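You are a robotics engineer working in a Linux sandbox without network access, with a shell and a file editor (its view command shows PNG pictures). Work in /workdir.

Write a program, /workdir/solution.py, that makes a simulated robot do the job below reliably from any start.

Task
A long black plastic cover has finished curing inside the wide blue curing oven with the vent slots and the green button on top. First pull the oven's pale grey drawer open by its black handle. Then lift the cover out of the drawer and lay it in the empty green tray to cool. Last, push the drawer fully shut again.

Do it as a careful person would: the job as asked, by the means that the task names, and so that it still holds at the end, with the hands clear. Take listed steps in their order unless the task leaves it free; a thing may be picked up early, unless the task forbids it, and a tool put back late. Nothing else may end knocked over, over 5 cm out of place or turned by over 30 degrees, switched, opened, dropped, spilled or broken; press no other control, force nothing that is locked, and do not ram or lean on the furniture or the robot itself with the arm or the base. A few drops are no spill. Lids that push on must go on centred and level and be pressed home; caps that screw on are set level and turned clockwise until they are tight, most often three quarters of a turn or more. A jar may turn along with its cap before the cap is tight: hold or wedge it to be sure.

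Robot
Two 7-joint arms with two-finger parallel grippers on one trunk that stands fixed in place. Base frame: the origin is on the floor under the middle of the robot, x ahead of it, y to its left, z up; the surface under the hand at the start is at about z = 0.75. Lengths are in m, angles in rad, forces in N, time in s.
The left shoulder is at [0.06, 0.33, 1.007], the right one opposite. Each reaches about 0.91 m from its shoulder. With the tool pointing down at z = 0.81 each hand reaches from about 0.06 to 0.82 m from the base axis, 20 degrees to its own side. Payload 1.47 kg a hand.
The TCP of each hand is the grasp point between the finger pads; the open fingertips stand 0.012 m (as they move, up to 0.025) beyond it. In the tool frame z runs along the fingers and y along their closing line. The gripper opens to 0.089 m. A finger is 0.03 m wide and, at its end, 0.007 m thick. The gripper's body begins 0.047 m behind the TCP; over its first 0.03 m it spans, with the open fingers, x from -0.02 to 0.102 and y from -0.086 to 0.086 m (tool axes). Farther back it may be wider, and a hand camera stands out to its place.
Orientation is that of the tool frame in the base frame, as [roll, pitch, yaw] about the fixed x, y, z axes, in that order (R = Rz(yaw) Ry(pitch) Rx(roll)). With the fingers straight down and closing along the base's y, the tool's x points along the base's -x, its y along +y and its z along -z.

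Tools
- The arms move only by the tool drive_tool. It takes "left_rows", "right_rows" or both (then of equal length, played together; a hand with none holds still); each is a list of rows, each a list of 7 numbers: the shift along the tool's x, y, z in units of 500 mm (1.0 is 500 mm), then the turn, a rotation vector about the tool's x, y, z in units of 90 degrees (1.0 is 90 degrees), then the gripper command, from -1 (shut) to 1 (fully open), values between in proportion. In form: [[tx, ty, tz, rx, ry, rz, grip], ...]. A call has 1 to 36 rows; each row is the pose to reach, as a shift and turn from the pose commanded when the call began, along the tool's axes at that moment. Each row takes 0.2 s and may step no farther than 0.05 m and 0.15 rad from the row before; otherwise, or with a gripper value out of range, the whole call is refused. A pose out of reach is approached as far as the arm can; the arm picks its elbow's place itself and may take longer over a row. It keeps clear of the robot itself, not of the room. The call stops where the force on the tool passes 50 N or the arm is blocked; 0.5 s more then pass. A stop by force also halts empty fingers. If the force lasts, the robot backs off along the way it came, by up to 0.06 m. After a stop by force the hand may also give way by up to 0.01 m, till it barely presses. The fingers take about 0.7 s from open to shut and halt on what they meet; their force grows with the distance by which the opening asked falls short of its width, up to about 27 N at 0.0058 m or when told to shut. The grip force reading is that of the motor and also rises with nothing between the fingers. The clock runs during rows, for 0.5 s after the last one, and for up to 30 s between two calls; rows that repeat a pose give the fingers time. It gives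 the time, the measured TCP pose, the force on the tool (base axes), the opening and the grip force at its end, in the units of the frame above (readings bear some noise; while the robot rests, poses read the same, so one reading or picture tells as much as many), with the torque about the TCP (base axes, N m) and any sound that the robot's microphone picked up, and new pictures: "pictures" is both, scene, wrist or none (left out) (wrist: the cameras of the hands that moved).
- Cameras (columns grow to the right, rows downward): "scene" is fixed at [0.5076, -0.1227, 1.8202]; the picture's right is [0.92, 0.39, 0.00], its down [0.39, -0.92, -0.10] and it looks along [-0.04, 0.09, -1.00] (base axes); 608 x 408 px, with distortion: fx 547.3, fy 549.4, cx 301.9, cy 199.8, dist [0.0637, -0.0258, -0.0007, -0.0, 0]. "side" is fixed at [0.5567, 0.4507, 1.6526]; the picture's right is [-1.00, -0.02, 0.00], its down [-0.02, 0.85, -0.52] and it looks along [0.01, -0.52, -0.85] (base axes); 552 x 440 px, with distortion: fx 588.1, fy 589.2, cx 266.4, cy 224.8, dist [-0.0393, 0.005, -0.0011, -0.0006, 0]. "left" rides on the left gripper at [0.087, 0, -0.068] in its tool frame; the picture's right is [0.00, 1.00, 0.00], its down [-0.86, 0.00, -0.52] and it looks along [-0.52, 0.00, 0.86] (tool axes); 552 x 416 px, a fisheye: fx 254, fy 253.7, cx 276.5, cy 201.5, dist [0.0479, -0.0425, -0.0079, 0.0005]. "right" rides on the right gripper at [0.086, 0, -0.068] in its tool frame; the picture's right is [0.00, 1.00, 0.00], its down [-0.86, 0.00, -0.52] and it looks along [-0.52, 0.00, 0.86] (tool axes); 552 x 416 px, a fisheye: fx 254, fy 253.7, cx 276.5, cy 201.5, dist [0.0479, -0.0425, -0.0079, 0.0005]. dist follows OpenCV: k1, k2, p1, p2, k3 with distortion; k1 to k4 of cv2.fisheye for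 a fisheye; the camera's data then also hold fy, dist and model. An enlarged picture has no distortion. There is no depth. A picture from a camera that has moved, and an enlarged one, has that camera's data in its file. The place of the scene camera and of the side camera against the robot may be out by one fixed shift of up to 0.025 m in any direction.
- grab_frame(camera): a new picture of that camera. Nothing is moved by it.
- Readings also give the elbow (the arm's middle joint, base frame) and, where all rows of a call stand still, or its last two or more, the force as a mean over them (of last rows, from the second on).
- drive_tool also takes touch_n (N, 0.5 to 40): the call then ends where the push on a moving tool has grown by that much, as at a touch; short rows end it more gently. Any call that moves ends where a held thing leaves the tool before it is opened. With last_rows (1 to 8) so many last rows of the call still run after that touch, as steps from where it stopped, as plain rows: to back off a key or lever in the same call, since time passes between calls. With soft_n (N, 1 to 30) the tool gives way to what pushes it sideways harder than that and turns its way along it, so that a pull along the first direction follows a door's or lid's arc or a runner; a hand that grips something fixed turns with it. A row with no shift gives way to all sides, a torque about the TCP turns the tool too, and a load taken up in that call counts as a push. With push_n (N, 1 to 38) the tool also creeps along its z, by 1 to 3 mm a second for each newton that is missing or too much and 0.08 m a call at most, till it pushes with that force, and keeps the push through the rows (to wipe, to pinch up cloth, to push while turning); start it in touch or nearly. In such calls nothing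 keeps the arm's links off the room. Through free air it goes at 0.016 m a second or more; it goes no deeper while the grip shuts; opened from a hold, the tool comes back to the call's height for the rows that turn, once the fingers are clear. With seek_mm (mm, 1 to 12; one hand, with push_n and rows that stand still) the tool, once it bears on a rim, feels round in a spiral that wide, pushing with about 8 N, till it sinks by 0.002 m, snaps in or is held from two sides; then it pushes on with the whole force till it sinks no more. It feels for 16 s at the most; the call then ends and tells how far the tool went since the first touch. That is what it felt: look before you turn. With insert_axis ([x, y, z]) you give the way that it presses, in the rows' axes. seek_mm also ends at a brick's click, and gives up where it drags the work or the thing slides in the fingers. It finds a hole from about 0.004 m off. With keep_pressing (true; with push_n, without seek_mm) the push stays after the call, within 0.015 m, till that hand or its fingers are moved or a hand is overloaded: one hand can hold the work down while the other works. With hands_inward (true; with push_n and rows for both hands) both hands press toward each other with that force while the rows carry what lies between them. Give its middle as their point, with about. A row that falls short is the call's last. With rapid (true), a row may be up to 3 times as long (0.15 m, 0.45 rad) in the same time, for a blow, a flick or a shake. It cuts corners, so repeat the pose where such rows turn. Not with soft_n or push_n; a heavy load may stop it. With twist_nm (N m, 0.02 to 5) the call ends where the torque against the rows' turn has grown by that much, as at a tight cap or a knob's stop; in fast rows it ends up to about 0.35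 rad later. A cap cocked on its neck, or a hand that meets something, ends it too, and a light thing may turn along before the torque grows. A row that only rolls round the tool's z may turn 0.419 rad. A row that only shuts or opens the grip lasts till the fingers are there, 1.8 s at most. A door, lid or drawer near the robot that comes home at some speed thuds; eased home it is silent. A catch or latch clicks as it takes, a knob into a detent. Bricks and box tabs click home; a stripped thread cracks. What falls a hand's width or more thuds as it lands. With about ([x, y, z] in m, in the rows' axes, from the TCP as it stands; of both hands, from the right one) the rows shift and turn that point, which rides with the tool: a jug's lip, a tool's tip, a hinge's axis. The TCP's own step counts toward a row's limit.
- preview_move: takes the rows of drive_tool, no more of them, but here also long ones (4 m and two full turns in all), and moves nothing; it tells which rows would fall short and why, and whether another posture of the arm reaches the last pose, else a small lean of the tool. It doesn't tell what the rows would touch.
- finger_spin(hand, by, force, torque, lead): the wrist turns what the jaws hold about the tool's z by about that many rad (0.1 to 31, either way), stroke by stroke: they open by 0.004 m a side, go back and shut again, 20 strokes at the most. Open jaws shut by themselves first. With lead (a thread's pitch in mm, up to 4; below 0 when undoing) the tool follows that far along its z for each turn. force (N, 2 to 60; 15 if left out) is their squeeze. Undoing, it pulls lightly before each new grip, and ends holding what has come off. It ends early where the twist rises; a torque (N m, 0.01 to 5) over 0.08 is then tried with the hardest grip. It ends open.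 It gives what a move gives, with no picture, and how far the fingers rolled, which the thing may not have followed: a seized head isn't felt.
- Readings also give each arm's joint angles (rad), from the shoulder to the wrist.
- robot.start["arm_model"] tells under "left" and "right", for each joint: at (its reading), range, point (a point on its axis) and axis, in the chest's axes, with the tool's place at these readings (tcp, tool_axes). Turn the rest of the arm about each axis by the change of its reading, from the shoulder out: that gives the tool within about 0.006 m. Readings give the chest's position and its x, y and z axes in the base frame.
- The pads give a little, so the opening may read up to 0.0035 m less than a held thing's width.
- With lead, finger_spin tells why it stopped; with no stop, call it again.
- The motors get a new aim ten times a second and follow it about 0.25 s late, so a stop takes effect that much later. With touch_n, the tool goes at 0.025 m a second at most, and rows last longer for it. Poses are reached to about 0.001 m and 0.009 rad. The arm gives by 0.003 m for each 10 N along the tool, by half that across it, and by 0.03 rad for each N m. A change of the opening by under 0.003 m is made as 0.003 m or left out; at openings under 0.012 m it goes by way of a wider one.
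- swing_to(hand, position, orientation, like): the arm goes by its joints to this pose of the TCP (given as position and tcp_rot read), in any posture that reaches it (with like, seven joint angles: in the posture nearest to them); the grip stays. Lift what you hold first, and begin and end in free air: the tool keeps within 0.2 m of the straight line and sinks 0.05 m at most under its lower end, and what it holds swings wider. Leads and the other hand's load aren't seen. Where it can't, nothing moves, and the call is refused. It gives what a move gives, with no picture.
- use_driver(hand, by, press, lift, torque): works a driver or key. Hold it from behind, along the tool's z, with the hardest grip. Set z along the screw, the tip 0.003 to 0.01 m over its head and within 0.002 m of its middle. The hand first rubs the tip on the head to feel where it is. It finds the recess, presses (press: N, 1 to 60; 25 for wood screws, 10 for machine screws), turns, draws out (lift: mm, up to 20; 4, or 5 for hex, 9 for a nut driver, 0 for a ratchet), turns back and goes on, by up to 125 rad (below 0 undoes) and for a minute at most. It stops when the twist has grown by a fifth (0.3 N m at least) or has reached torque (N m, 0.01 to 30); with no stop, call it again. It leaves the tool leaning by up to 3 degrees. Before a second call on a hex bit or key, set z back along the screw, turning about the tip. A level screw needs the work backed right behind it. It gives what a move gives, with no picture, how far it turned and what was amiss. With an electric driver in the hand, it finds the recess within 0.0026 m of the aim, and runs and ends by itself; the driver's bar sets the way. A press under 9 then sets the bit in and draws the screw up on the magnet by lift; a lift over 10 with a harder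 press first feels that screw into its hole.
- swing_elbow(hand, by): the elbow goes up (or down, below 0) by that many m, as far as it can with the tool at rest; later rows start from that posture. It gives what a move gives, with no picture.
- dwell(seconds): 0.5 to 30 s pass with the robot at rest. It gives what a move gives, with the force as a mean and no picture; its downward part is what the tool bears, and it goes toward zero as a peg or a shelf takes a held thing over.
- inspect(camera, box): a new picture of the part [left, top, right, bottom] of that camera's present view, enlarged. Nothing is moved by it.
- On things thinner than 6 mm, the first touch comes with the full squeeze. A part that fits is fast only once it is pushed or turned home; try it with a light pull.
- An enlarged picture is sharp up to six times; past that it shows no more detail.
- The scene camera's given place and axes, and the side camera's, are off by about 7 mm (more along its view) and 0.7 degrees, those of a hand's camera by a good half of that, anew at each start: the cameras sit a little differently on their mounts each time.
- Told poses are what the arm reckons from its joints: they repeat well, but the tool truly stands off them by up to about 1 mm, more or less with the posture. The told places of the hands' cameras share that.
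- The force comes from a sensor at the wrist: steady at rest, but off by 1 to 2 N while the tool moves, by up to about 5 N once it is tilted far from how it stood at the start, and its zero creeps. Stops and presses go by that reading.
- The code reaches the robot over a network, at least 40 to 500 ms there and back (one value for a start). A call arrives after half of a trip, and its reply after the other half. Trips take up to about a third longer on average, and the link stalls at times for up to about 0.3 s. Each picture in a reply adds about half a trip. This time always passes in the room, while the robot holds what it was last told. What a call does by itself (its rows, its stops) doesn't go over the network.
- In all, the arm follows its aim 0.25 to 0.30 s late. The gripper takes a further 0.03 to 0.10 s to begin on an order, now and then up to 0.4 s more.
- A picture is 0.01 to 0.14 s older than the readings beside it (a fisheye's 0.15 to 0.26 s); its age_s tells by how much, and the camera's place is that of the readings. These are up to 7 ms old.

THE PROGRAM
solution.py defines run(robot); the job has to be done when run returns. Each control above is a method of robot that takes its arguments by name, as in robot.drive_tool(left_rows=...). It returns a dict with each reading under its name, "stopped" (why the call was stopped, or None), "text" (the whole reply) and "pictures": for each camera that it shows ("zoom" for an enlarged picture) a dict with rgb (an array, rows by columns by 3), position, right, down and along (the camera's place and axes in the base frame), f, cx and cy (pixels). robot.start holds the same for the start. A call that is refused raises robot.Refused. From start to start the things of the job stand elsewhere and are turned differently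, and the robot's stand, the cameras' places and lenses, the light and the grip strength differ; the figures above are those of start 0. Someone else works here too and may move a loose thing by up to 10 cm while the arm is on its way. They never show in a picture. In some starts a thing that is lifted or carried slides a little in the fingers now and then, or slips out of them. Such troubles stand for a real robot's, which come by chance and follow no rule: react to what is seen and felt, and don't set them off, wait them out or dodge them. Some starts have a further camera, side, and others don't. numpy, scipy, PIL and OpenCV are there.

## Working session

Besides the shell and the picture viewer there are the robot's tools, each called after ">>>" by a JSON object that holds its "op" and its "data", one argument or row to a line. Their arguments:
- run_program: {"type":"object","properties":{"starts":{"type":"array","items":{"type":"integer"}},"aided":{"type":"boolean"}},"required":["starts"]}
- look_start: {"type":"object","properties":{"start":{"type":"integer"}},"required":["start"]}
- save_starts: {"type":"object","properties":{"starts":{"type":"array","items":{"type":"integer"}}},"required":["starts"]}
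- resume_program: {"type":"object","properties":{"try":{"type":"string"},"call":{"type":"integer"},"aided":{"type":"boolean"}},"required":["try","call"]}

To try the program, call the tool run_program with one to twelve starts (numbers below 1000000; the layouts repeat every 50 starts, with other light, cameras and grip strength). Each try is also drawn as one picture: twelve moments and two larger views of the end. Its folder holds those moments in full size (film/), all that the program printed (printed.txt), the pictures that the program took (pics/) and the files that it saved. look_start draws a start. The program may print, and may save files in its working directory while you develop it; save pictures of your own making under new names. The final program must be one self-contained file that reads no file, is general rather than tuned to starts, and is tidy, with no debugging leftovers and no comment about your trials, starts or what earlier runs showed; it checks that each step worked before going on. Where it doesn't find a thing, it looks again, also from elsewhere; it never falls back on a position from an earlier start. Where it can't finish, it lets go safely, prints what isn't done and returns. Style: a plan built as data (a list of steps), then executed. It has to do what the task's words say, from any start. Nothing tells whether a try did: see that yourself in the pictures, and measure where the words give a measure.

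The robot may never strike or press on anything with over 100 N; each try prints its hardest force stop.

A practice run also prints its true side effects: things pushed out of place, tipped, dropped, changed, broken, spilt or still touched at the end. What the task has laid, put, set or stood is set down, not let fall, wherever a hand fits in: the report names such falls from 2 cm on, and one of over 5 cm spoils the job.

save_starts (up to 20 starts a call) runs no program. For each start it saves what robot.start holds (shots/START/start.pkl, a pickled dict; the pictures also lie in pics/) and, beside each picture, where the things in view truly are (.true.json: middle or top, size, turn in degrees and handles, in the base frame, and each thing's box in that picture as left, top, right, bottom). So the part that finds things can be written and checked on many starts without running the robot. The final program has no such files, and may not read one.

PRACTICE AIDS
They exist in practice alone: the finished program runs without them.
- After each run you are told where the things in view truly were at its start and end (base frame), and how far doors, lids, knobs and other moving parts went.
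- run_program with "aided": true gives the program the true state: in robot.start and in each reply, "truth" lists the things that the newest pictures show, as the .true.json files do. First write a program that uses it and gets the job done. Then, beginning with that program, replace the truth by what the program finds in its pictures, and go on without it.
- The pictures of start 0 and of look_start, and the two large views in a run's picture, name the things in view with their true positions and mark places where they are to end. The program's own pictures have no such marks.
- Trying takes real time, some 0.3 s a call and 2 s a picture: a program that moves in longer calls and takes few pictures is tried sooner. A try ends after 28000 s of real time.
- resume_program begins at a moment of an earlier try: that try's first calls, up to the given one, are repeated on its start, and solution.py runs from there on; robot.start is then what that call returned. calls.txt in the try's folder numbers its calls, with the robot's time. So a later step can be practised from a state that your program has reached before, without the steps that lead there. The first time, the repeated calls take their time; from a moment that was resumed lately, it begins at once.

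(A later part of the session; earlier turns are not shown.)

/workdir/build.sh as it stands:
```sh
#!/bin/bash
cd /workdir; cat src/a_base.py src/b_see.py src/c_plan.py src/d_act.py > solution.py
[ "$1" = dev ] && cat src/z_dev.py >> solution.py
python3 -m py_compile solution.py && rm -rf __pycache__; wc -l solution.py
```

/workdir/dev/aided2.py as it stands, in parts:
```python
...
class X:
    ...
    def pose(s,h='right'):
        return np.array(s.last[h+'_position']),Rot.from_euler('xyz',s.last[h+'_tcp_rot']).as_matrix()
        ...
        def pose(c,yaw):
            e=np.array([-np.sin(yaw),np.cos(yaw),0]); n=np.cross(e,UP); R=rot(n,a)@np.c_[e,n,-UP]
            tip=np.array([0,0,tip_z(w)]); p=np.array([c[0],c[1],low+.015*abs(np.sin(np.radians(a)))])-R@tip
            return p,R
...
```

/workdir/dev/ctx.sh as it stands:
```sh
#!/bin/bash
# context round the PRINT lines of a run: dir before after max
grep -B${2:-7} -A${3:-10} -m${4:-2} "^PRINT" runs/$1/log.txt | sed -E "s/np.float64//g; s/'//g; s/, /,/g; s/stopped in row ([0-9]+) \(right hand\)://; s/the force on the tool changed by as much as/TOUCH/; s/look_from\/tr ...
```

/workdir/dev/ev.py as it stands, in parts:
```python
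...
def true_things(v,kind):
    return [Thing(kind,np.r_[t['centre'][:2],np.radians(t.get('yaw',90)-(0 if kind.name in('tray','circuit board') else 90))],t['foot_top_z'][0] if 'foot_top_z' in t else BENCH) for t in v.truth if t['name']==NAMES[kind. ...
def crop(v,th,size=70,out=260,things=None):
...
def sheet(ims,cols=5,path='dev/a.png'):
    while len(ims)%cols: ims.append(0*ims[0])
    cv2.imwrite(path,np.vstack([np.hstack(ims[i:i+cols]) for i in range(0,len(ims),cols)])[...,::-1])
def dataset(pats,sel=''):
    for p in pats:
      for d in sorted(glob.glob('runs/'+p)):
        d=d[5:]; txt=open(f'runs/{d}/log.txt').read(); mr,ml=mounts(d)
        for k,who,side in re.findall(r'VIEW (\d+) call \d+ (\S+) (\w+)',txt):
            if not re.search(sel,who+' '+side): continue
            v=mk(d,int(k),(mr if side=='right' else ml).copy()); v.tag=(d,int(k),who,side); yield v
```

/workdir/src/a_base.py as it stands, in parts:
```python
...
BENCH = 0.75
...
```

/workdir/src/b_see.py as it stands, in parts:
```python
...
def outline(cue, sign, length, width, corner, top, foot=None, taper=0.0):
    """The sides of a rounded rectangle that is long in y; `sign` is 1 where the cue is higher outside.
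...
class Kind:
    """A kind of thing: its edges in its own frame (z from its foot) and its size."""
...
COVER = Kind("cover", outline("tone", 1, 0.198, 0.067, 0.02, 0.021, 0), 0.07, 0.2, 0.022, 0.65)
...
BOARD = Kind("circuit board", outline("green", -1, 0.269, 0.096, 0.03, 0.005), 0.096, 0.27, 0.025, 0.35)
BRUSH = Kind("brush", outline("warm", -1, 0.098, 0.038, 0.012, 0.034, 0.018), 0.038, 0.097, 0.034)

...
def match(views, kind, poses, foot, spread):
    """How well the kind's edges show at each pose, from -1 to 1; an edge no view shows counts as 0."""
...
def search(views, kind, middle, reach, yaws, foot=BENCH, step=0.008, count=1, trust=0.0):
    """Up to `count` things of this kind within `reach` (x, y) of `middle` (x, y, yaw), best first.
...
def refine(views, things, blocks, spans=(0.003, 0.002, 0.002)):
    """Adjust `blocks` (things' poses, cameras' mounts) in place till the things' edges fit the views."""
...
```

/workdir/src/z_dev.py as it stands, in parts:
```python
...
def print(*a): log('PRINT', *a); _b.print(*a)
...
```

```bash
cd /workdir && W=190 dev/ctx.sh 017_start79 16 12 1; for d in 017_start76 017_start72 017_start56; do echo == $d; grep -E "^(GRIP|ROUTE)|relocate/sight" runs/$d/log.txt | sed -E 's/np.float64//g; s/Grip\(spot=//; s/([0-9]\.[0-9]{4})[0-9]+/\1/g; s/(width|depth)=[0-9.]+, //g; s/SEARCH relocate.sight//' | cut -c1-130 | paste - - - | cut -c1-260; done
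```

```text
  172 281.3 relocate/take/move [0.5285,0.064,0.8861] F [0.1,-0.4,0.3] w 0.0504  
  173 283.1 relocate/take/move [0.5287,0.0644,0.8259] F [0.3,-0.2,0.0] w 0.0504  
  174 285.7 relocate/take/feel [0.5282,0.0648,0.7762] F [0.3,-0.2,0.3] w 0.0504  
  175 287.1 relocate/take/move [0.5281,0.0648,0.7763] F [0.3,0.1,0.7] w 0.0356  
ROUTE brush [[0.528,0.065],[0.561,0.072],[0.594,0.079]] 0.012
  176 288.2 relocate/carry/move [0.5287,0.0651,0.7885] F [0.0,-0.6,0.2] w 0.036  
  177 289.2 relocate/carry/move [0.561,0.072,0.7888] F [-1.3,-1.1,2.8] w 0.036  
  178 290.3 relocate/carry/move [0.5932,0.0786,0.7889] F [-2.1,-1.3,4.3] w 0.036  
  179 291.4 relocate/set_down/feel [0.5937,0.0786,0.7887] F [0.8,0.2,0.8] w 0.036  TOUCH  
  180 292.6 relocate/set_down/feel [0.5938,0.0786,0.7886] F [0.2,-0.4,0.5] w 0.036  TOUCH  
  181 294.0 relocate/set_down/move [0.5938,0.0787,0.7887] F [-0.1,-0.3,0.0] w 0.0455  
  182 296.0 relocate/set_down/move [0.5936,0.0791,0.8859] F [0.2,0.0,0.0] w 0.0455  
  183 297.7 relocate/move [0.5937,0.079,0.886] F [0.4,-0.1,0.1] w 0.0887  
VIEW 30 call 184 relocate/view right
SEARCH relocate/sight brush 1  [(0.68,14)] 0.2s
FIT [(brush,[0.5938,0.0627,-0.0055],[-0.2,-14.3,0.7])] []
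PRINT put the brush back: the brush is not where it was put
  185 299.4 let_go [0.5937,0.0791,0.886] F [0.2,0.0,-0.1] w 0.0887  
  186 300.7 let_go [0.5926,0.0791,0.92] F [0.3,0.0,0.0] w 0.0887  
  187 302.9 relocate/find_again/look_down/move [0.6232,-0.0874,0.9803] F [0.0,-0.4,0.0] w 0.0887  
VIEW 31 call 188 relocate/find_again/look_down/look_from/view right
  189 305.2 relocate/find_again/look_down/move [0.5046,0.0331,0.9802] F [0.1,-0.2,-0.4] w 0.0887  
VIEW 32 call 190 relocate/find_again/look_down/look_from/view right
  191 307.0 relocate/find_again/look_down/move [0.5938,0.0127,0.9793] F [0.1,-0.5,0.0] w 0.0887  
VIEW 33 call 192 relocate/find_again/look_down/look_from/view right
SEARCH relocate/find_again/sight brush 3  [(0.87,0)] 1.2s
FIT [(brush,[0.5937,0.0774,-0.0121],[-0.3,0.4,0.3])] []
  193 311.4 withdraw/travel/move [0.4493,-0.3005,1.0293] F [0.0,-0.3,0.2] w 0.0887  
== 017_start76
GRIP (0, 0), opening=0.053, lean=5, cant=0.0, bias=-0.0014) (0.623, 0.0088) 0.4s	ROUTE brush [[0.64, 0.079], [0.609, 0.071], [0.577, 0.064]] 0.012	 brush 1  [(0.88, 0)] 0.1s
GRIP (0, 0), opening=0.075, lean=20, cant=0.0, bias=-0.0014) (0.637, 0.0313) 0.3s	ROUTE pad [[0.706, 0.05], [0.706, 0.072], [0.647, 0.072]] 0.012	 pad 1  [(0.92, 1)] 0.1s
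GRIP (0, 0), opening=0.071, lean=5, cant=0.0, bias=0.0014) (0.551, 0.0112) 0.1s	ROUTE lamp head [[0.663, -0.15], [0.747, -0.15], [0.747, -0.282]] 0.012	 lamp head 1  [(0.5, 1)] 0.2s
GRIP (0, 0), opening=0.074, lean=5, cant=0.0, bias=0.0) (0.539, 0.0124) 0.1s	ROUTE lamp head [[0.672, -0.225], [0.672, -0.27], [0.649, -0.27]] 0.012	 lamp head 1  [(0.56, 0)] 0.2s
GRIP (-0.034, -0.02), opening=0.022, lean=5, cant=(5.0), bias=0.0) (0.636, 0.011) 0.5s	GRIP (0, 0), opening=0.074, lean=0, cant=0.0, bias=0.0) (0.519, 0.0182) 0.0s	ROUTE lamp head [[0.65, -0.27], [0.671, -0.27], [0.671, -0.226]] 0.012
 lamp head 1  [(0.58, 0)] 0.2s	GRIP (0, 0), opening=0.074, lean=0, cant=0.0, bias=0.0) (0.615, 0.0144) 0.0s	ROUTE lamp head [[0.749, -0.282], [0.749, -0.15], [0.661, -0.15]] 0.012
 lamp head 1  [(0.57, 0)] 0.2s	GRIP (0, 0), opening=0.075, lean=25, cant=0.0, bias=0.0014) (0.589, 0.0069) 0.4s	ROUTE pad [[0.65, 0.073], [0.707, 0.073], [0.707, 0.049]] 0.012
 pad 1  [(0.87, 1)] 0.1s	GRIP (0, 0), opening=0.053, lean=5, cant=0.0, bias=0.0014) (0.566, 0.0135) 0.1s	ROUTE brush [[0.58, 0.065], [0.61, 0.072], [0.641, 0.079]] 0.012
 brush 1  [(0.68, 0)] 0.1s		
== 017_start72
GRIP (0, 0), opening=0.053, lean=5, cant=0.0, bias=-0.0014) (0.621, 0.0088) 0.6s	ROUTE brush [[0.667, 0.03], [0.648, 0.03], [0.628, 0.03]] 0.012	 brush 1  [(0.89, 0)] 0.1s
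GRIP (0, -0.015), opening=0.075, lean=20, cant=0.0, bias=-0.0014) (0.638, 0.0218) 0.4s	ROUTE pad [[0.734, -0.001], [0.734, 0.02], [0.698, 0.02]] 0.012	 pad 1  [(0.93, 1)] 0.1s
GRIP (0, 0), opening=0.071, lean=0, cant=0.0, bias=0.0014) (0.568, 0.015) 0.1s	ROUTE lamp head [[0.701, -0.275], [0.7, -0.28], [0.7, -0.284]] 0.012	 lamp head 1  [(0.67, 0)] 0.2s
GRIP (0, 0), opening=0.071, lean=5, cant=0.0, bias=0.0014) (0.568, 0.0109) 0.1s	ROUTE lamp head [[0.691, -0.2], [0.695, -0.21], [0.698, -0.22]] 0.012	 lamp head 1  [(0.57, 1)] 0.2s
GRIP (0.034, -0.02), opening=0.022, lean=40, cant=(7.5), bias=0.0) (0.628, 0.011) 0.9s	GRIP (0, 0), opening=0.074, lean=5, cant=0.0, bias=0.0) (0.569, 0.0147) 0.0s	ROUTE lamp head [[0.698, -0.22], [0.694, -0.21], [0.689, -0.201]] 0.012
 lamp head 1  [(0.62, 1)] 0.2s	GRIP (0, 0), opening=0.074, lean=0, cant=0.0, bias=0.0) (0.568, 0.0157) 0.0s	ROUTE lamp head [[0.701, -0.284], [0.7, -0.279], [0.699, -0.275]] 0.012
 lamp head 1  [(0.62, 0)] 0.2s	GRIP (0, 0), opening=0.075, lean=25, cant=0.0, bias=0.0014) (0.612, 0.0069) 0.5s	ROUTE pad [[0.7, 0.02], [0.735, 0.02], [0.735, -0.0]] 0.012
 pad 1  [(0.89, 1)] 0.1s	GRIP (0, 0), opening=0.056, lean=5, cant=0.0, bias=0.0) (0.587, 0.0247) 0.1s	ROUTE brush [[0.628, 0.03], [0.649, 0.03], [0.669, 0.029]] 0.012
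 brush 1  [(0.79, 1)] 0.2s		
== 017_start56
GRIP (0, 0), opening=0.053, lean=0, cant=0.0, bias=-0.0014) (0.605, 0.009) 0.3s	ROUTE brush [[0.637, 0.03], [0.608, 0.023], [0.579, 0.015]] 0.012	 brush 1  [(0.87, 2)] 0.1s
GRIP (0, 0), opening=0.0779, lean=15, cant=0.0, bias=0.0) (0.625, 0.0366) 0.2s	ROUTE pad [[0.704, 0.0], [0.704, 0.023], [0.649, 0.023]] 0.012	 pad 1  [(0.92, 2)] 0.1s
GRIP (0, 0), opening=0.071, lean=5, cant=0.0, bias=0.0014) (0.538, 0.0112) 0.1s	ROUTE lamp head [[0.661, -0.198], [0.745, -0.198], [0.745, -0.331]] 0.012	 lamp head 1  [(0.52, 3)] 0.2s
GRIP (0, 0), opening=0.074, lean=5, cant=0.0, bias=0.0) (0.532, 0.0128) 0.1s	ROUTE lamp head [[0.67, -0.274], [0.661, -0.298], [0.653, -0.321]] 0.012	 lamp head 1  [(0.57, 3)] 0.2s
GRIP (0.034, -0.02), opening=0.022, lean=10, cant=(15.0), bias=0.0) (0.623, 0.0071) 2.1s	GRIP (0, 0), opening=0.074, lean=0, cant=0.0, bias=0.0) (0.52, 0.014) 0.0s	ROUTE lamp head [[0.655, -0.321], [0.662, -0.298], [0.669, -0.275]] 0.012
 lamp head 1  [(0.66, 2)] 0.2s	GRIP (0, 0), opening=0.074, lean=0, cant=0.0, bias=0.0) (0.612, 0.0148) 0.0s	ROUTE lamp head [[0.748, -0.332], [0.748, -0.199], [0.659, -0.199]] 0.012
 lamp head 1  [(0.6, 2)] 0.2s	GRIP (0, 0), opening=0.072, lean=10, cant=0.0, bias=0.0029) (0.597, 0.0099) 0.5s	ROUTE pad [[0.655, 0.023], [0.704, 0.023], [0.704, 0.0]] 0.012
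 pad 1  [(0.82, 2)] 0.1s	GRIP (0, 0), opening=0.056, lean=0, cant=0.0, bias=0.0) (0.549, 0.0147) 0.1s	ROUTE brush [[0.581, 0.015], [0.61, 0.023], [0.638, 0.031]] 0.012
 brush 1  [(0.81, 2)] 0.1s		
```

```bash
cd /workdir && cat > dev/t9.py <<'EOF'
exec(open('dev/ev.py').read())
vs=[]
for v in dataset(['017_*'],r'relocate/(take/look_from/)?view'):
    for t in true_things(v,BRUSH):
        if np.hypot(*(t.pose[:2]-v.tool[0][:2]))<.03:
            s=sum(match([v],BRUSH,t.pose[None],BENCH,x)[0] for x in (.0015,.004))/2; print(v.tag[:2],round(s,2),end='; '); vs.append(crop(v,t,90,240))
sheet(vs[:16],4)
EOF
OMP_NUM_THREADS=1 python3 dev/t9.py
```

```text
('017_start56', 7) 0.49; ('017_start56', 8) 0.69; ('017_start56', 29) 0.73; ('017_start56', 30) 0.58; ('017_start72', 7) 0.74; ('017_start72', 8) 0.89; ('017_start72', 29) 0.91; ('017_start72', 30) 0.74; ('017_start76', 7) 0.77; ('017_start76', 8) 0.87; ('017_start76', 29) 0.89; ('017_start76', 30) 0.67; ('017_start79', 7) 0.6; ('017_start79', 8) 0.78; ('017_start79', 29) 0.79; ('017_start79', 30) 0.53; 
```

View /workdir/dev/a.png

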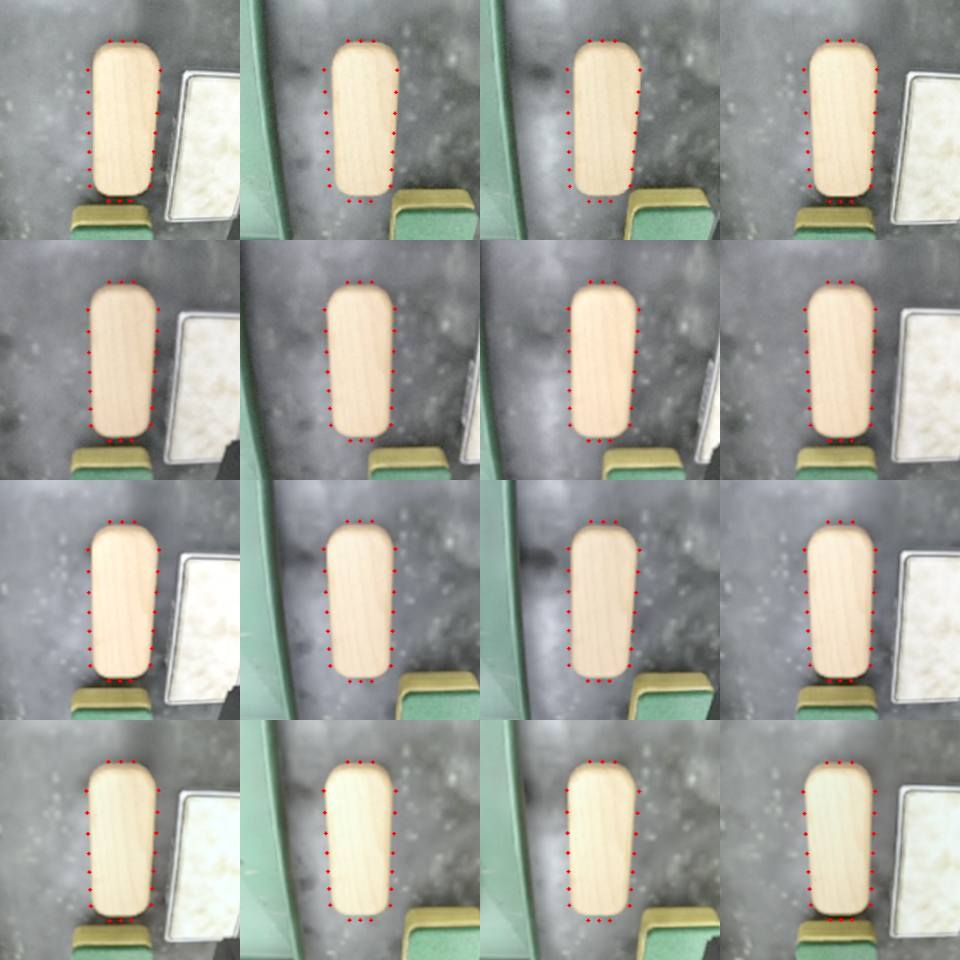

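```bash
cd /workdir && cat > dev/t9.py <<'EOF'
exec(open('dev/ev.py').read())
V=[(v,t) for v in dataset(['017_*'],r'relocate/(take/look_from/)?view') for t in true_things(v,BRUSH) if np.hypot(*(t.pose[:2]-v.tool[0][:2]))<.03]
S=[list(dataset([d],r'survey/look_down'))[:4] for d in ('016_start52','016_start53','017_start79','014_start0','015_start64')]
for dims in ((.098,.038,.012,.034,.018),(.095,.036,.012,.031,.02),(.094,.035,.012,.03,.022),(.096,.036,.012,.029,.024)):
  for cues in (('warm',),('warm','tone')):
    K=Kind('brush',[e for c in cues for e in outline(c,-1,*dims)],.036,.095,.034,-1); R=[]
    for v,t in V:
        f=search([v],K,t.pose,(.02,.02),(-10,0,10),step=.007,trust=.15)[0]; refine([v],[f],[f.pose])
        R.append([sum(match([v],K,f.pose[None],BENCH,x)[0] for x in (.0015,.004))/2,*abs(f.pose-t.pose)[:2]*1e3])
    out=''
    for vs in S:
        t=true_things(vs[3],BRUSH) or true_things(vs[2],BRUSH)
        out+=str([round(sum(match(vs,K,f.pose[None],BENCH,x)[0] for x in (.0015,.004))/2,2).item() for f in search(vs,K,t[0].pose*(1,1,0)+(.02,-.05,0),(.1,.14),(-90,0),count=3)[:2]])
    print(dims,cues,np.min(R,0)[0].round(2),np.mean(R,0).round(2),np.max(R,0)[1:].round(1),out)
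EOF
OMP_NUM_THREADS=1 python3 dev/t9.py
```

```text
(0.098, 0.038, 0.012, 0.034, 0.018) ('warm',) 0.52 [0.75 0.71 0.58] [2.4 1.3] [0.7, 0.35][0.84, 0.39][0.8, 0.39][0.92, 0.46][0.88, 0.35]
(0.098, 0.038, 0.012, 0.034, 0.018) ('warm', 'tone') 0.49 [0.71 0.72 0.71] [2.5 1.9] [0.74, 0.29][0.85, 0.36][0.74, 0.37][0.89, 0.42][0.81, 0.38]
(0.095, 0.036, 0.012, 0.031, 0.02) ('warm',) 0.5 [0.75 0.75 1.31] [2.5 3.9] [0.39, 0.3][0.61, 0.34][0.64, 0.35][0.75, 0.42][0.74, 0.39]
(0.095, 0.036, 0.012, 0.031, 0.02) ('warm', 'tone') 0.7 [0.86 0.73 0.85] [2.5 1.9] [0.66, 0.3][0.76, 0.35][0.72, 0.35][0.84, 0.35][0.83, 0.35]
(0.094, 0.035, 0.012, 0.03, 0.022) ('warm',) 0.49 [0.66 0.81 2.25] [1.9 3.5] [0.32, 0.29][0.43, 0.32][0.48, 0.31][0.58, 0.38][0.6, 0.37]
(0.094, 0.035, 0.012, 0.03, 0.022) ('warm', 'tone') 0.68 [0.77 0.7  1.61] [2.4 2.9] [0.56, 0.31][0.64, 0.33][0.65, 0.32][0.75, 0.35][0.76, 0.32]
(0.096, 0.036, 0.012, 0.029, 0.024) ('warm',) 0.55 [0.71 0.75 1.57] [2.4 2.9] [0.35, 0.29][0.48, 0.31][0.52, 0.31][0.65, 0.39][0.65, 0.37]
(0.096, 0.036, 0.012, 0.029, 0.024) ('warm', 'tone') 0.71 [0.82 0.77 1.02] [2.5 2.3] [0.61, 0.31][0.67, 0.33][0.66, 0.32][0.79, 0.35][0.78, 0.33]
```

```bash
cd /workdir && python3 - <<'EOF'
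def sub(path, old, new):
    s=open(path).read(); assert s.count(old)==1,(path,old[:60],s.count(old)); open(path,'w').write(s.replace(old,new))
sub('src/b_see.py','''BRUSH = Kind("brush", outline("warm", -1, 0.098, 0.038, 0.012, 0.034, 0.018), 0.038, 0.097, 0.034)''','''BRUSH = Kind("brush", [edge for cue in ("warm", "tone") for edge in outline(cue, -1, 0.096, 0.0365, 0.012, 0.032, 0.019)],
             0.036, 0.096, 0.034)''')
EOF
./build.sh dev
```

```text
1179 solution.py
```

>>> {"op": "run_program", "data": {
  "starts": [57,58,59,60,62,63,77,70],
  "aided": true
}}

```text
start 57: the program ran to its end; ended at 115 s after 58 calls; force stops 0; side effects: none; picture: runs/018_start57/film.png
truly, at the start (base frame, m): curing box drawer middle [0.838, -0.02, 0.784], slid to 0.0 (shut 0.0, open 0.17); black yoke cover middle [0.868, 0.027, 0.78], turned 77.0 degrees; green pass tray top [0.32, 0.188, 0.754], turned 0.0 degrees; board brush middle [0.51, 0.168, 0.767], turned -90.0 degrees; lamp head middle [0.54, -0.137, 0.778], turned -100.0 degrees; white-dot hub bearing middle [0.64, 0.315, 0.775], slid to 0.0 (shut 0.0, open 0.007); green pass tray middle [0.32, 0.188, 0.765], turned 0.0 degrees; alcohol pad middle [0.576, 0.138, 0.757], turned -90.0 degrees; white-dot spindle hub middle [0.64, 0.315, 0.761], turned -90.0 degrees; driver board middle [0.352, -0.102, 0.762], turned -88.0 degrees; lamp head middle [0.53, -0.062, 0.778], turned -82.0 degrees; yellow-dot hub bearing middle [0.645, 0.375, 0.775], slid to 0.0 (shut 0.0, open 0.007); white spacer middle [0.678, 0.262, 0.768], turned -90.0 degrees; yellow-dot spindle hub middle [0.645, 0.375, 0.761], turned -90.0 degrees; sponge middle [0.505, 0.043, 0.765]; red-dot hub bearing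 middle [0.64, 0.435, 0.775], slid to 0.0 (shut 0.0, open 0.007)
truly, at the end (base frame, m): curing box drawer middle [0.838, -0.02, 0.784], slid to -0.0 (shut 0.0, open 0.17); black yoke cover middle [0.319, 0.185, 0.765], turned 90.0 degrees; green pass tray top [0.32, 0.188, 0.754], turned 0.0 degrees; lamp head middle [0.54, -0.137, 0.778], turned -100.0 degrees; driver board middle [0.352, -0.102, 0.762], turned -88.0 degrees; lamp head middle [0.53, -0.062, 0.778], turned -82.0 degrees; lamp head middle [0.525, 0.545, 0.778], turned -84.0 degrees; lamp head middle [0.52, 0.615, 0.778], turned -84.0 degrees; motor lead middle [0.335, -0.588, 0.764]; lamp head middle [0.615, 0.535, 0.778], turned -87.0 degrees; sponge middle [0.505, 0.043, 0.765]; lamp head middle [0.61, 0.61, 0.778], turned -101.0 degrees; green pass tray middle [0.32, 0.188, 0.765], turned 0.0 degrees; stepper motor middle [0.528, 0.722, 0.765], turned -104.0 degrees; red-dot hub bearing middle [0.64, 0.435, 0.775], slid to 0.0 (shut 0.0, open 0.007); curing box start button middle [0.84, -0.14, 0.88], slid to -0.0 (shut 0.0, open 0.004)
truly, parts that move: curing box drawer slides from 0 (shut) to 170 (open) mm: 0 at the start, 0 to 170 on the way, -0 at the end; white-dot hub bearing slides from 0 (shut) to 7 (open) mm: 0 at the start, 0 to 0 on the way, 0 at the end; yellow-dot hub bearing slides from 0 (shut) to 7 (open) mm: 0 at the start, 0 to 0 on the way, 0 at the end; red-dot hub bearing slides from 0 (shut) to 7 (open) mm: 0 at the start, 0 to 0 on the way, 0 at the end; curing box start button slides from 0 (shut) to 4 (open) mm: -0 at the start, -0 to -0 on the way, -0 at the end; press ram slides from 0 (shut) to 50 (open) mm: 0 at the start, 0 to 0 on the way, 0 at the end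; press lever turns from 0 (shut) to 110 (open) degrees: -0 at the start, -0 to -0 on the way, -0 at the end

start 58: the program ran to its end; ended at 124 s after 58 calls; force stops 0; side effects: none; picture: runs/018_start58/film.png
truly, at the start (base frame, m): curing box drawer middle [0.888, -0.02, 0.784], slid to 0.0 (shut 0.0, open 0.17); black yoke cover middle [0.913, -0.042, 0.78], turned -85.0 degrees; green pass tray top [0.341, 0.15, 0.754], turned 0.0 degrees; lamp head middle [0.561, -0.175, 0.778], turned -100.0 degrees; lamp head middle [0.551, -0.1, 0.778], turned -82.0 degrees; driver board middle [0.373, -0.14, 0.762], turned -88.0 degrees; sponge middle [0.526, 0.005, 0.765]; green pass tray middle [0.341, 0.15, 0.765], turned 0.0 degrees; board brush middle [0.531, 0.13, 0.767], turned -90.0 degrees; alcohol pad middle [0.597, 0.1, 0.757], turned -90.0 degrees; motor lead middle [0.385, -0.588, 0.764]; white-dot hub bearing middle [0.69, 0.315, 0.775], slid to 0.0 (shut 0.0, open 0.007); white-dot spindle hub middle [0.69, 0.315, 0.761], turned -90.0 degrees; curing box start button middle [0.89, -0.14, 0.88], slid to -0.0 (shut 0.0, open 0.004); yellow-dot hub bearing middle [0.695, 0.375, 0.775], slid to 0.0 (shut 0.0, open 0.007); white connector middle [0.295, -0.586, 0.753], turned 178.0 degrees
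truly, at the end (base frame, m): curing box drawer middle [0.888, -0.02, 0.784], slid to -0.0 (shut 0.0, open 0.17); black yoke cover middle [0.338, 0.15, 0.765], turned -90.0 degrees; green pass tray top [0.341, 0.15, 0.754], turned 0.0 degrees; lamp head middle [0.561, -0.175, 0.778], turned -100.0 degrees; driver board middle [0.373, -0.14, 0.762], turned -88.0 degrees; lamp head middle [0.551, -0.1, 0.778], turned -82.0 degrees; lamp head middle [0.575, 0.545, 0.778], turned -84.0 degrees; motor lead middle [0.385, -0.588, 0.764]; sponge middle [0.526, 0.005, 0.765]; lamp head middle [0.57, 0.615, 0.778], turned -84.0 degrees; white connector middle [0.295, -0.586, 0.753], turned 178.0 degrees; green pass tray middle [0.341, 0.15, 0.765], turned 0.0 degrees
truly, parts that move: curing box drawer slides from 0 (shut) to 170 (open) mm: 0 at the start, 0 to 170 on the way, -0 at the end; white-dot hub bearing slides from 0 (shut) to 7 (open) mm: 0 at the start, 0 to 0 on the way, 0 at the end; curing box start button slides from 0 (shut) to 4 (open) mm: -0 at the start, -0 to -0 on the way, -0 at the end; yellow-dot hub bearing slides from 0 (shut) to 7 (open) mm: 0 at the start, 0 to 0 on the way, 0 at the end; red-dot hub bearing slides from 0 (shut) to 7 (open) mm: 0 at the start, 0 to 0 on the way, 0 at the end; press ram slides from 0 (shut) to 50 (open) mm: 0 at the start, 0 to 0 on the way, 0 at the end; press lever turns from 0 (shut) to 110 (open) degrees: -0 at the start, -0 to -0 on the way, -0 at the end

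start 59: the program ran to its end; ended at 131 s after 58 calls; force stops 0; side effects: none; picture: runs/018_start59/film.png
truly, at the start (base frame, m): curing box drawer middle [0.838, -0.07, 0.784], slid to 0.0 (shut 0.0, open 0.17); black yoke cover middle [0.91, -0.027, 0.78], turned -97.0 degrees; green pass tray top [0.32, 0.06, 0.754], turned 0.0 degrees; lamp head middle [0.54, -0.265, 0.778], turned -100.0 degrees; lamp head middle [0.53, -0.19, 0.778], turned -82.0 degrees; driver board middle [0.352, -0.23, 0.762], turned -88.0 degrees; sponge middle [0.505, -0.085, 0.765]; board brush middle [0.51, 0.04, 0.767], turned -90.0 degrees; green pass tray middle [0.32, 0.06, 0.765], turned 0.0 degrees; alcohol pad middle [0.576, 0.01, 0.757], turned -90.0 degrees; white-dot hub bearing middle [0.64, 0.265, 0.775], slid to 0.0 (shut 0.0, open 0.007); white-dot spindle hub middle [0.64, 0.265, 0.761], turned -90.0 degrees; white spacer middle [0.678, 0.212, 0.768], turned -90.0 degrees; curing box start button middle [0.84, -0.19, 0.88], slid to -0.0 (shut 0.0, open 0.004); yellow-dot hub bearing middle [0.645, 0.325, 0.775], slid to 0.0 (shut 0.0, open 0.007); white spacer middle [0.699, 0.249, 0.768], turned -90.0 degrees
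truly, at the end (base frame, m): curing box drawer middle [0.838, -0.07, 0.784], slid to -0.0 (shut 0.0, open 0.17); black yoke cover middle [0.32, 0.059, 0.765], turned -89.0 degrees; green pass tray top [0.32, 0.06, 0.754], turned 0.0 degrees; lamp head middle [0.54, -0.265, 0.778], turned -100.0 degrees; lamp head middle [0.53, -0.19, 0.778], turned -82.0 degrees; driver board middle [0.352, -0.23, 0.762], turned -88.0 degrees; sponge middle [0.505, -0.085, 0.765]; lamp head middle [0.525, 0.495, 0.778], turned -84.0 degrees; lamp head middle [0.52, 0.565, 0.778], turned -84.0 degrees; curing box start button middle [0.84, -0.19, 0.88], slid to -0.0 (shut 0.0, open 0.004); board brush middle [0.51, 0.04, 0.767], turned -90.0 degrees; alcohol pad middle [0.576, 0.01, 0.757], turned -90.0 degrees; lamp head middle [0.615, 0.485, 0.778], turned -87.0 degrees; green pass tray middle [0.32, 0.06, 0.765], turned 0.0 degrees; red-dot hub bearing middle [0.64, 0.385, 0.775], slid to 0.0 (shut 0.0, open 0.007); motor lead middle [0.335, -0.638, 0.764]
truly, parts that move: curing box drawer slides from 0 (shut) to 170 (open) mm: 0 at the start, 0 to 170 on the way, -0 at the end; white-dot hub bearing slides from 0 (shut) to 7 (open) mm: 0 at the start, 0 to 0 on the way, 0 at the end; curing box start button slides from 0 (shut) to 4 (open) mm: -0 at the start, -0 to -0 on the way, -0 at the end; yellow-dot hub bearing slides from 0 (shut) to 7 (open) mm: 0 at the start, 0 to 0 on the way, 0 at the end; motor pinion turns from 0 (shut) to 360 (open) degrees: -0 at the start, -0 to -0 on the way, -0 at the end; red-dot hub bearing slides from 0 (shut) to 7 (open) mm: 0 at the start, 0 to 0 on the way, 0 at the end; press ram slides from 0 (shut) to 50 (open) mm: 0 at the start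, 0 to 0 on the way, 0 at the end; press lever turns from 0 (shut) to 110 (open) degrees: -0 at the start, -0 to -0 on the way, -0 at the end

start 60: the program ran to its end; ended at 123 s after 58 calls; force stops 0; side effects: none; picture: runs/018_start60/film.png
truly, at the start (base frame, m): curing box drawer middle [0.838, -0.02, 0.784], slid to 0.0 (shut 0.0, open 0.17); black yoke cover middle [0.853, -0.068, 0.78], turned 97.0 degrees; green pass tray top [0.32, 0.182, 0.754], turned 0.0 degrees; lamp head middle [0.54, -0.143, 0.778], turned -100.0 degrees; lamp head middle [0.53, -0.068, 0.778], turned -82.0 degrees; driver board middle [0.352, -0.108, 0.762], turned -88.0 degrees; board brush middle [0.51, 0.162, 0.767], turned -90.0 degrees; curing box start button middle [0.84, -0.14, 0.88], slid to -0.0 (shut 0.0, open 0.004); sponge middle [0.505, 0.037, 0.765]; green pass tray middle [0.32, 0.182, 0.765], turned 0.0 degrees; alcohol pad middle [0.576, 0.132, 0.757], turned -90.0 degrees; white-dot hub bearing middle [0.64, 0.315, 0.775], slid to 0.0 (shut 0.0, open 0.007); white-dot spindle hub middle [0.64, 0.315, 0.761], turned -90.0 degrees; white spacer middle [0.678, 0.262, 0.768], turned -90.0 degrees; yellow-dot hub bearing middle [0.645, 0.375, 0.775], slid to 0.0 (shut 0.0, open 0.007); yellow-dot spindle hub middle [0.645, 0.375, 0.761], turned -90.0 degrees
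truly, at the end (base frame, m): curing box drawer middle [0.838, -0.02, 0.784], slid to -0.0 (shut 0.0, open 0.17); black yoke cover middle [0.322, 0.18, 0.765], turned 92.0 degrees; green pass tray top [0.32, 0.182, 0.754], turned 0.0 degrees; lamp head middle [0.54, -0.143, 0.778], turned -100.0 degrees; driver board middle [0.352, -0.108, 0.762], turned -88.0 degrees; lamp head middle [0.53, -0.068, 0.778], turned -82.0 degrees; lamp head middle [0.525, 0.545, 0.778], turned -84.0 degrees; lamp head middle [0.52, 0.615, 0.778], turned -84.0 degrees; motor lead middle [0.335, -0.588, 0.764]; lamp head middle [0.615, 0.535, 0.778], turned -87.0 degrees; sponge middle [0.505, 0.037, 0.765]; green pass tray middle [0.32, 0.182, 0.765], turned 0.0 degrees; lamp head middle [0.61, 0.61, 0.778], turned -101.0 degrees; stepper motor middle [0.528, 0.722, 0.765], turned -104.0 degrees; red-dot hub bearing middle [0.64, 0.435, 0.775], slid to 0.0 (shut 0.0, open 0.007); curing box start button middle [0.84, -0.14, 0.88], slid to -0.0 (shut 0.0, open 0.004)
truly, parts that move: curing box drawer slides from 0 (shut) to 170 (open) mm: 0 at the start, 0 to 170 on the way, -0 at the end; curing box start button slides from 0 (shut) to 4 (open) mm: -0 at the start, -0 to -0 on the way, -0 at the end; white-dot hub bearing slides from 0 (shut) to 7 (open) mm: 0 at the start, 0 to 0 on the way, 0 at the end; yellow-dot hub bearing slides from 0 (shut) to 7 (open) mm: 0 at the start, 0 to 0 on the way, 0 at the end; red-dot hub bearing slides from 0 (shut) to 7 (open) mm: 0 at the start, 0 to 0 on the way, 0 at the end; press ram slides from 0 (shut) to 50 (open) mm: 0 at the start, 0 to 0 on the way, 0 at the end; press lever turns from 0 (shut) to 110 (open) degrees: -0 at the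 start, -0 to -0 on the way, -0 at the end; motor pinion turns from 0 (shut) to 360 (open) degrees: -0 at the start, -0 to -0 on the way, -0 at the end

start 62: the program ran to its end; ended at 122 s after 58 calls; force stops 0; side effects: none; picture: runs/018_start62/film.png
truly, at the start (base frame, m): curing box drawer middle [0.938, -0.12, 0.784], slid to 0.0 (shut 0.0, open 0.17); green pass tray top [0.42, 0.004, 0.754], turned 0.0 degrees; lamp head middle [0.64, -0.321, 0.778], turned -100.0 degrees; driver board middle [0.452, -0.286, 0.762], turned -88.0 degrees; lamp head middle [0.63, -0.246, 0.778], turned -82.0 degrees; green pass tray middle [0.42, 0.004, 0.765], turned 0.0 degrees; sponge middle [0.605, -0.141, 0.765]; board brush middle [0.61, -0.016, 0.767], turned -90.0 degrees; alcohol pad middle [0.676, -0.046, 0.757], turned -90.0 degrees; white-dot hub bearing middle [0.74, 0.215, 0.775], slid to 0.0 (shut 0.0, open 0.007); white-dot spindle hub middle [0.74, 0.215, 0.761], turned -90.0 degrees; yellow-dot hub bearing middle [0.745, 0.275, 0.775], slid to 0.0 (shut 0.0, open 0.007); white spacer middle [0.778, 0.162, 0.768], turned -90.0 degrees; motor lead middle [0.435, -0.688, 0.764]; yellow-dot spindle hub middle [0.745, 0.275, 0.761], turned -90.0 degrees; red-dot hub bearing middle [0.74, 0.335, 0.775], slid to 0.0 (shut 0.0, open 0.007)
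truly, at the end (base frame, m): curing box drawer middle [0.938, -0.12, 0.784], slid to -0.0 (shut 0.0, open 0.17); black yoke cover middle [0.42, 0.007, 0.765], turned 90.0 degrees; green pass tray top [0.42, 0.004, 0.754], turned 0.0 degrees; driver board middle [0.452, -0.286, 0.762], turned -88.0 degrees; lamp head middle [0.63, -0.246, 0.778], turned -82.0 degrees; lamp head middle [0.64, -0.321, 0.778], turned -100.0 degrees; sponge middle [0.605, -0.141, 0.765]; lamp head middle [0.625, 0.445, 0.778], turned -84.0 degrees; green pass tray middle [0.42, 0.004, 0.765], turned 0.0 degrees; board brush middle [0.61, -0.016, 0.767], turned -90.0 degrees; lamp head middle [0.62, 0.515, 0.778], turned -84.0 degrees; alcohol pad middle [0.676, -0.046, 0.757], turned -90.0 degrees; lamp head middle [0.715, 0.435, 0.778], turned -87.0 degrees; red-dot hub bearing middle [0.74, 0.335, 0.775], slid to 0.0 (shut 0.0, open 0.007); yellow-dot hub bearing middle [0.745, 0.275, 0.775], slid to 0.0 (shut 0.0, open 0.007)
truly, parts that move: curing box drawer slides from 0 (shut) to 170 (open) mm: 0 at the start, 0 to 170 on the way, -0 at the end; white-dot hub bearing slides from 0 (shut) to 7 (open) mm: 0 at the start, 0 to 0 on the way, 0 at the end; yellow-dot hub bearing slides from 0 (shut) to 7 (open) mm: 0 at the start, 0 to 0 on the way, 0 at the end; red-dot hub bearing slides from 0 (shut) to 7 (open) mm: 0 at the start, 0 to 0 on the way, 0 at the end; motor pinion turns from 0 (shut) to 360 (open) degrees: -0 at the start, -0 to -0 on the way, -0 at the end; curing box start button slides from 0 (shut) to 4 (open) mm: -0 at the start, -0 to -0 on the way, -0 at the end; press ram slides from 0 (shut) to 50 (open) mm: 0 at the start, 0 to 0 on the way, 0 at the end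; press lever turns from 0 (shut) to 110 (open) degrees: -0 at the start, -0 to -0 on the way, -0 at the end

start 63: the program ran to its end; ended at 122 s after 58 calls; force stops 0; side effects: none; picture: runs/018_start63/film.png
truly, at the start (base frame, m): curing box drawer middle [0.838, -0.07, 0.784], slid to 0.0 (shut 0.0, open 0.17); black yoke cover middle [0.885, -0.102, 0.78], turned -81.0 degrees; green pass tray top [0.32, 0.052, 0.754], turned 0.0 degrees; board brush middle [0.51, 0.032, 0.767], turned -90.0 degrees; lamp head middle [0.53, -0.198, 0.778], turned -82.0 degrees; green pass tray middle [0.32, 0.052, 0.765], turned 0.0 degrees; driver board middle [0.352, -0.238, 0.762], turned -88.0 degrees; lamp head middle [0.54, -0.273, 0.778], turned -100.0 degrees; sponge middle [0.505, -0.093, 0.765]; white-dot hub bearing middle [0.64, 0.265, 0.775], slid to 0.0 (shut 0.0, open 0.007); alcohol pad middle [0.576, 0.002, 0.757], turned -90.0 degrees; white-dot spindle hub middle [0.64, 0.265, 0.761], turned -90.0 degrees; white spacer middle [0.678, 0.212, 0.768], turned -90.0 degrees; yellow-dot hub bearing middle [0.645, 0.325, 0.775], slid to 0.0 (shut 0.0, open 0.007); yellow-dot spindle hub middle [0.645, 0.325, 0.761], turned -90.0 degrees; white spacer middle [0.699, 0.249, 0.768], turned -90.0 degrees
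truly, at the end (base frame, m): curing box drawer middle [0.838, -0.07, 0.784], slid to -0.0 (shut 0.0, open 0.17); black yoke cover middle [0.317, 0.053, 0.765], turned -90.0 degrees; green pass tray top [0.32, 0.052, 0.754], turned 0.0 degrees; lamp head middle [0.54, -0.273, 0.778], turned -100.0 degrees; lamp head middle [0.53, -0.198, 0.778], turned -82.0 degrees; driver board middle [0.352, -0.238, 0.762], turned -88.0 degrees; sponge middle [0.505, -0.093, 0.765]; lamp head middle [0.525, 0.495, 0.778], turned -84.0 degrees; board brush middle [0.51, 0.032, 0.767], turned -90.0 degrees; alcohol pad middle [0.576, 0.002, 0.757], turned -90.0 degrees; curing box start button middle [0.84, -0.19, 0.88], slid to -0.0 (shut 0.0, open 0.004); green pass tray middle [0.32, 0.052, 0.765], turned 0.0 degrees; lamp head middle [0.615, 0.485, 0.778], turned -87.0 degrees; red-dot hub bearing middle [0.64, 0.385, 0.775], slid to 0.0 (shut 0.0, open 0.007); motor lead middle [0.335, -0.638, 0.764]; yellow-dot hub bearing middle [0.645, 0.325, 0.775], slid to 0.0 (shut 0.0, open 0.007)
truly, parts that move: curing box drawer slides from 0 (shut) to 170 (open) mm: 0 at the start, 0 to 170 on the way, -0 at the end; white-dot hub bearing slides from 0 (shut) to 7 (open) mm: 0 at the start, 0 to 0 on the way, 0 at the end; yellow-dot hub bearing slides from 0 (shut) to 7 (open) mm: 0 at the start, 0 to 0 on the way, 0 at the end; motor pinion turns from 0 (shut) to 360 (open) degrees: -0 at the start, -0 to -0 on the way, -0 at the end; red-dot hub bearing slides from 0 (shut) to 7 (open) mm: 0 at the start, 0 to 0 on the way, 0 at the end; curing box start button slides from 0 (shut) to 4 (open) mm: -0 at the start, -0 to -0 on the way, -0 at the end; press ram slides from 0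 (shut) to 50 (open) mm: 0 at the start, 0 to 0 on the way, 0 at the end; press lever turns from 0 (shut) to 110 (open) degrees: -0 at the start, -0 to -0 on the way, -0 at the end

start 77: the program ran to its end; ended at 63 s after 28 calls; force stops 0; side effects: yoke was dragged, not carried; picture: runs/018_start77/film.png
truly, at the start (base frame, m): curing box drawer middle [0.938, -0.02, 0.784], slid to 0.0 (shut 0.0, open 0.17); green pass tray top [0.443, 0.15, 0.754], turned 0.0 degrees; board brush middle [0.633, 0.13, 0.767], turned -90.0 degrees; white-dot hub bearing middle [0.74, 0.315, 0.775], slid to 0.0 (shut 0.0, open 0.007); white-dot spindle hub middle [0.74, 0.315, 0.761], turned -90.0 degrees; green pass tray middle [0.443, 0.15, 0.765], turned 0.0 degrees; yellow-dot hub bearing middle [0.745, 0.375, 0.775], slid to 0.0 (shut 0.0, open 0.007); white spacer middle [0.778, 0.262, 0.768], turned -90.0 degrees; yellow-dot spindle hub middle [0.745, 0.375, 0.761], turned -90.0 degrees; alcohol pad middle [0.699, 0.1, 0.757], turned -90.0 degrees; white spacer middle [0.787, 0.341, 0.768], turned -90.0 degrees; white spacer middle [0.799, 0.299, 0.768], turned -90.0 degrees; driver board middle [0.475, -0.14, 0.762], turned -88.0 degrees; red-dot hub bearing middle [0.74, 0.435, 0.775], slid to 0.0 (shut 0.0, open 0.007); red-dot spindle hub middle [0.74, 0.435, 0.761], turned -90.0 degrees; white spacer middle [0.783, 0.402, 0.768], turned -90.0 degrees
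truly, at the end (base frame, m): curing box drawer middle [0.782, -0.02, 0.784], slid to 0.1565 (shut 0.0, open 0.17); black yoke cover middle [0.86, -0.052, 0.78], turned -92.0 degrees; green pass tray top [0.443, 0.15, 0.754], turned 0.0 degrees; lamp head middle [0.653, -0.1, 0.778], turned -82.0 degrees; lamp head middle [0.663, -0.175, 0.778], turned -100.0 degrees; curing box start button middle [0.94, -0.14, 0.88], slid to -0.0 (shut 0.0, open 0.004); sponge middle [0.628, 0.005, 0.765]; alcohol pad middle [0.699, 0.1, 0.757], turned -90.0 degrees; board brush middle [0.633, 0.13, 0.767], turned -90.0 degrees; driver board middle [0.475, -0.14, 0.762], turned -88.0 degrees; lamp head middle [0.625, 0.545, 0.778], turned -84.0 degrees; lamp head middle [0.62, 0.615, 0.778], turned -84.0 degrees; lid middle [0.865, 0.215, 0.791], turned -90.0 degrees; parts tub middle [0.865, 0.215, 0.771], turned -90.0 degrees; lamp head middle [0.715, 0.535, 0.778], turned -87.0 degrees; white spacer middle [0.778, 0.262, 0.768], turned -90.0 degrees
truly, parts that move: curing box drawer slides from 0 (shut) to 170 (open) mm: 0 at the start, 0 to 156.5 on the way, 156.5 at the end; white-dot hub bearing slides from 0 (shut) to 7 (open) mm: 0 at the start, 0 to 0 on the way, 0 at the end; yellow-dot hub bearing slides from 0 (shut) to 7 (open) mm: 0 at the start, 0 to 0 on the way, 0 at the end; red-dot hub bearing slides from 0 (shut) to 7 (open) mm: 0 at the start, 0 to 0 on the way, 0 at the end; curing box start button slides from 0 (shut) to 4 (open) mm: -0 at the start, -0 to -0 on the way, -0 at the end; press ram slides from 0 (shut) to 50 (open) mm: 0 at the start, 0 to 0 on the way, 0 at the end; press lever turns from 0 (shut) to 110 (open) degrees: -0 at the start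, -0 to -0 on the way, -0 at the end
lay the cover in the green tray: no clear grip on the cover is in reach
Not done: lay the cover in the green tray
Not done: push the drawer shut
Not done: take the hand clear

start 70: the program ran to its end; ended at 122 s after 58 calls; force stops 0; side effects: none; picture: runs/018_start70/film.png
truly, at the start (base frame, m): curing box drawer middle [0.888, -0.02, 0.784], slid to 0.0 (shut 0.0, open 0.17); black yoke cover middle [0.965, 0.035, 0.78], turned -99.0 degrees; green pass tray top [0.37, 0.116, 0.754], turned 0.0 degrees; white-dot hub bearing middle [0.69, 0.315, 0.775], slid to 0.0 (shut 0.0, open 0.007); white spacer middle [0.728, 0.262, 0.768], turned -90.0 degrees; white-dot spindle hub middle [0.69, 0.315, 0.761], turned -90.0 degrees; press ram middle [0.85, 0.33, 0.915], slid to 0.0 (shut 0.0, open 0.05); yellow-dot hub bearing middle [0.695, 0.375, 0.775], slid to 0.0 (shut 0.0, open 0.007); white spacer middle [0.749, 0.299, 0.768], turned -90.0 degrees; board brush middle [0.56, 0.096, 0.767], turned -90.0 degrees; white spacer middle [0.737, 0.341, 0.768], turned -90.0 degrees; lid middle [0.815, 0.215, 0.791], turned -90.0 degrees; yellow-dot spindle hub middle [0.695, 0.375, 0.761], turned -90.0 degrees; alcohol pad middle [0.626, 0.066, 0.757], turned -90.0 degrees; white spacer middle [0.758, 0.364, 0.768], turned -90.0 degrees; parts tub middle [0.815, 0.215, 0.771], turned -90.0 degrees
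truly, at the end (base frame, m): curing box drawer middle [0.888, -0.02, 0.784], slid to -0.0 (shut 0.0, open 0.17); black yoke cover middle [0.367, 0.117, 0.765], turned -90.0 degrees; green pass tray top [0.37, 0.116, 0.754], turned 0.0 degrees; lamp head middle [0.59, -0.209, 0.778], turned -100.0 degrees; driver board middle [0.402, -0.174, 0.762], turned -88.0 degrees; lamp head middle [0.58, -0.134, 0.778], turned -82.0 degrees; lamp head middle [0.575, 0.545, 0.778], turned -84.0 degrees; sponge middle [0.555, -0.029, 0.765]; motor lead middle [0.385, -0.588, 0.764]; lamp head middle [0.57, 0.615, 0.778], turned -84.0 degrees; white connector middle [0.295, -0.586, 0.753], turned 178.0 degrees; lamp head middle [0.665, 0.535, 0.778], turned -87.0 degrees; green pass tray middle [0.37, 0.116, 0.765], turned 0.0 degrees; red-dot hub bearing middle [0.69, 0.435, 0.775], slid to 0.0 (shut 0.0, open 0.007); yellow-dot hub bearing middle [0.695, 0.375, 0.775], slid to 0.0 (shut 0.0, open 0.007)
truly, parts that move: curing box drawer slides from 0 (shut) to 170 (open) mm: 0 at the start, 0 to 170 on the way, -0 at the end; white-dot hub bearing slides from 0 (shut) to 7 (open) mm: 0 at the start, 0 to 0 on the way, 0 at the end; press ram slides from 0 (shut) to 50 (open) mm: 0 at the start, 0 to 0 on the way, 0 at the end; yellow-dot hub bearing slides from 0 (shut) to 7 (open) mm: 0 at the start, 0 to 0 on the way, 0 at the end; red-dot hub bearing slides from 0 (shut) to 7 (open) mm: 0 at the start, 0 to 0 on the way, 0 at the end; curing box start button slides from 0 (shut) to 4 (open) mm: -0 at the start, -0 to -0 on the way, -0 at the end; press lever turns from 0 (shut) to 110 (open) degrees: -0 at the start, -0 to -0 on the way, -0 at the end
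```

```bash
cd /workdir && cat > dev/t10.py <<'EOF'
exec(open('dev/ev.py').read())
ims=[]
for v in dataset(['018_start5*','018_start77','018_start70'],r'move_cover/(take/look_from|find_cover/look_down/look_from)/view'):
    for t in true_things(v,COVER):
        if len(ims)<8 and (v.tag[1]%3!=0): ims.append(crop(v,t,130,400,[replace(t,kind=Kind('x',[]))]))
sheet(ims[:6],3)
EOF
OMP_NUM_THREADS=1 python3 dev/t10.py
```

```text
(no output)
```

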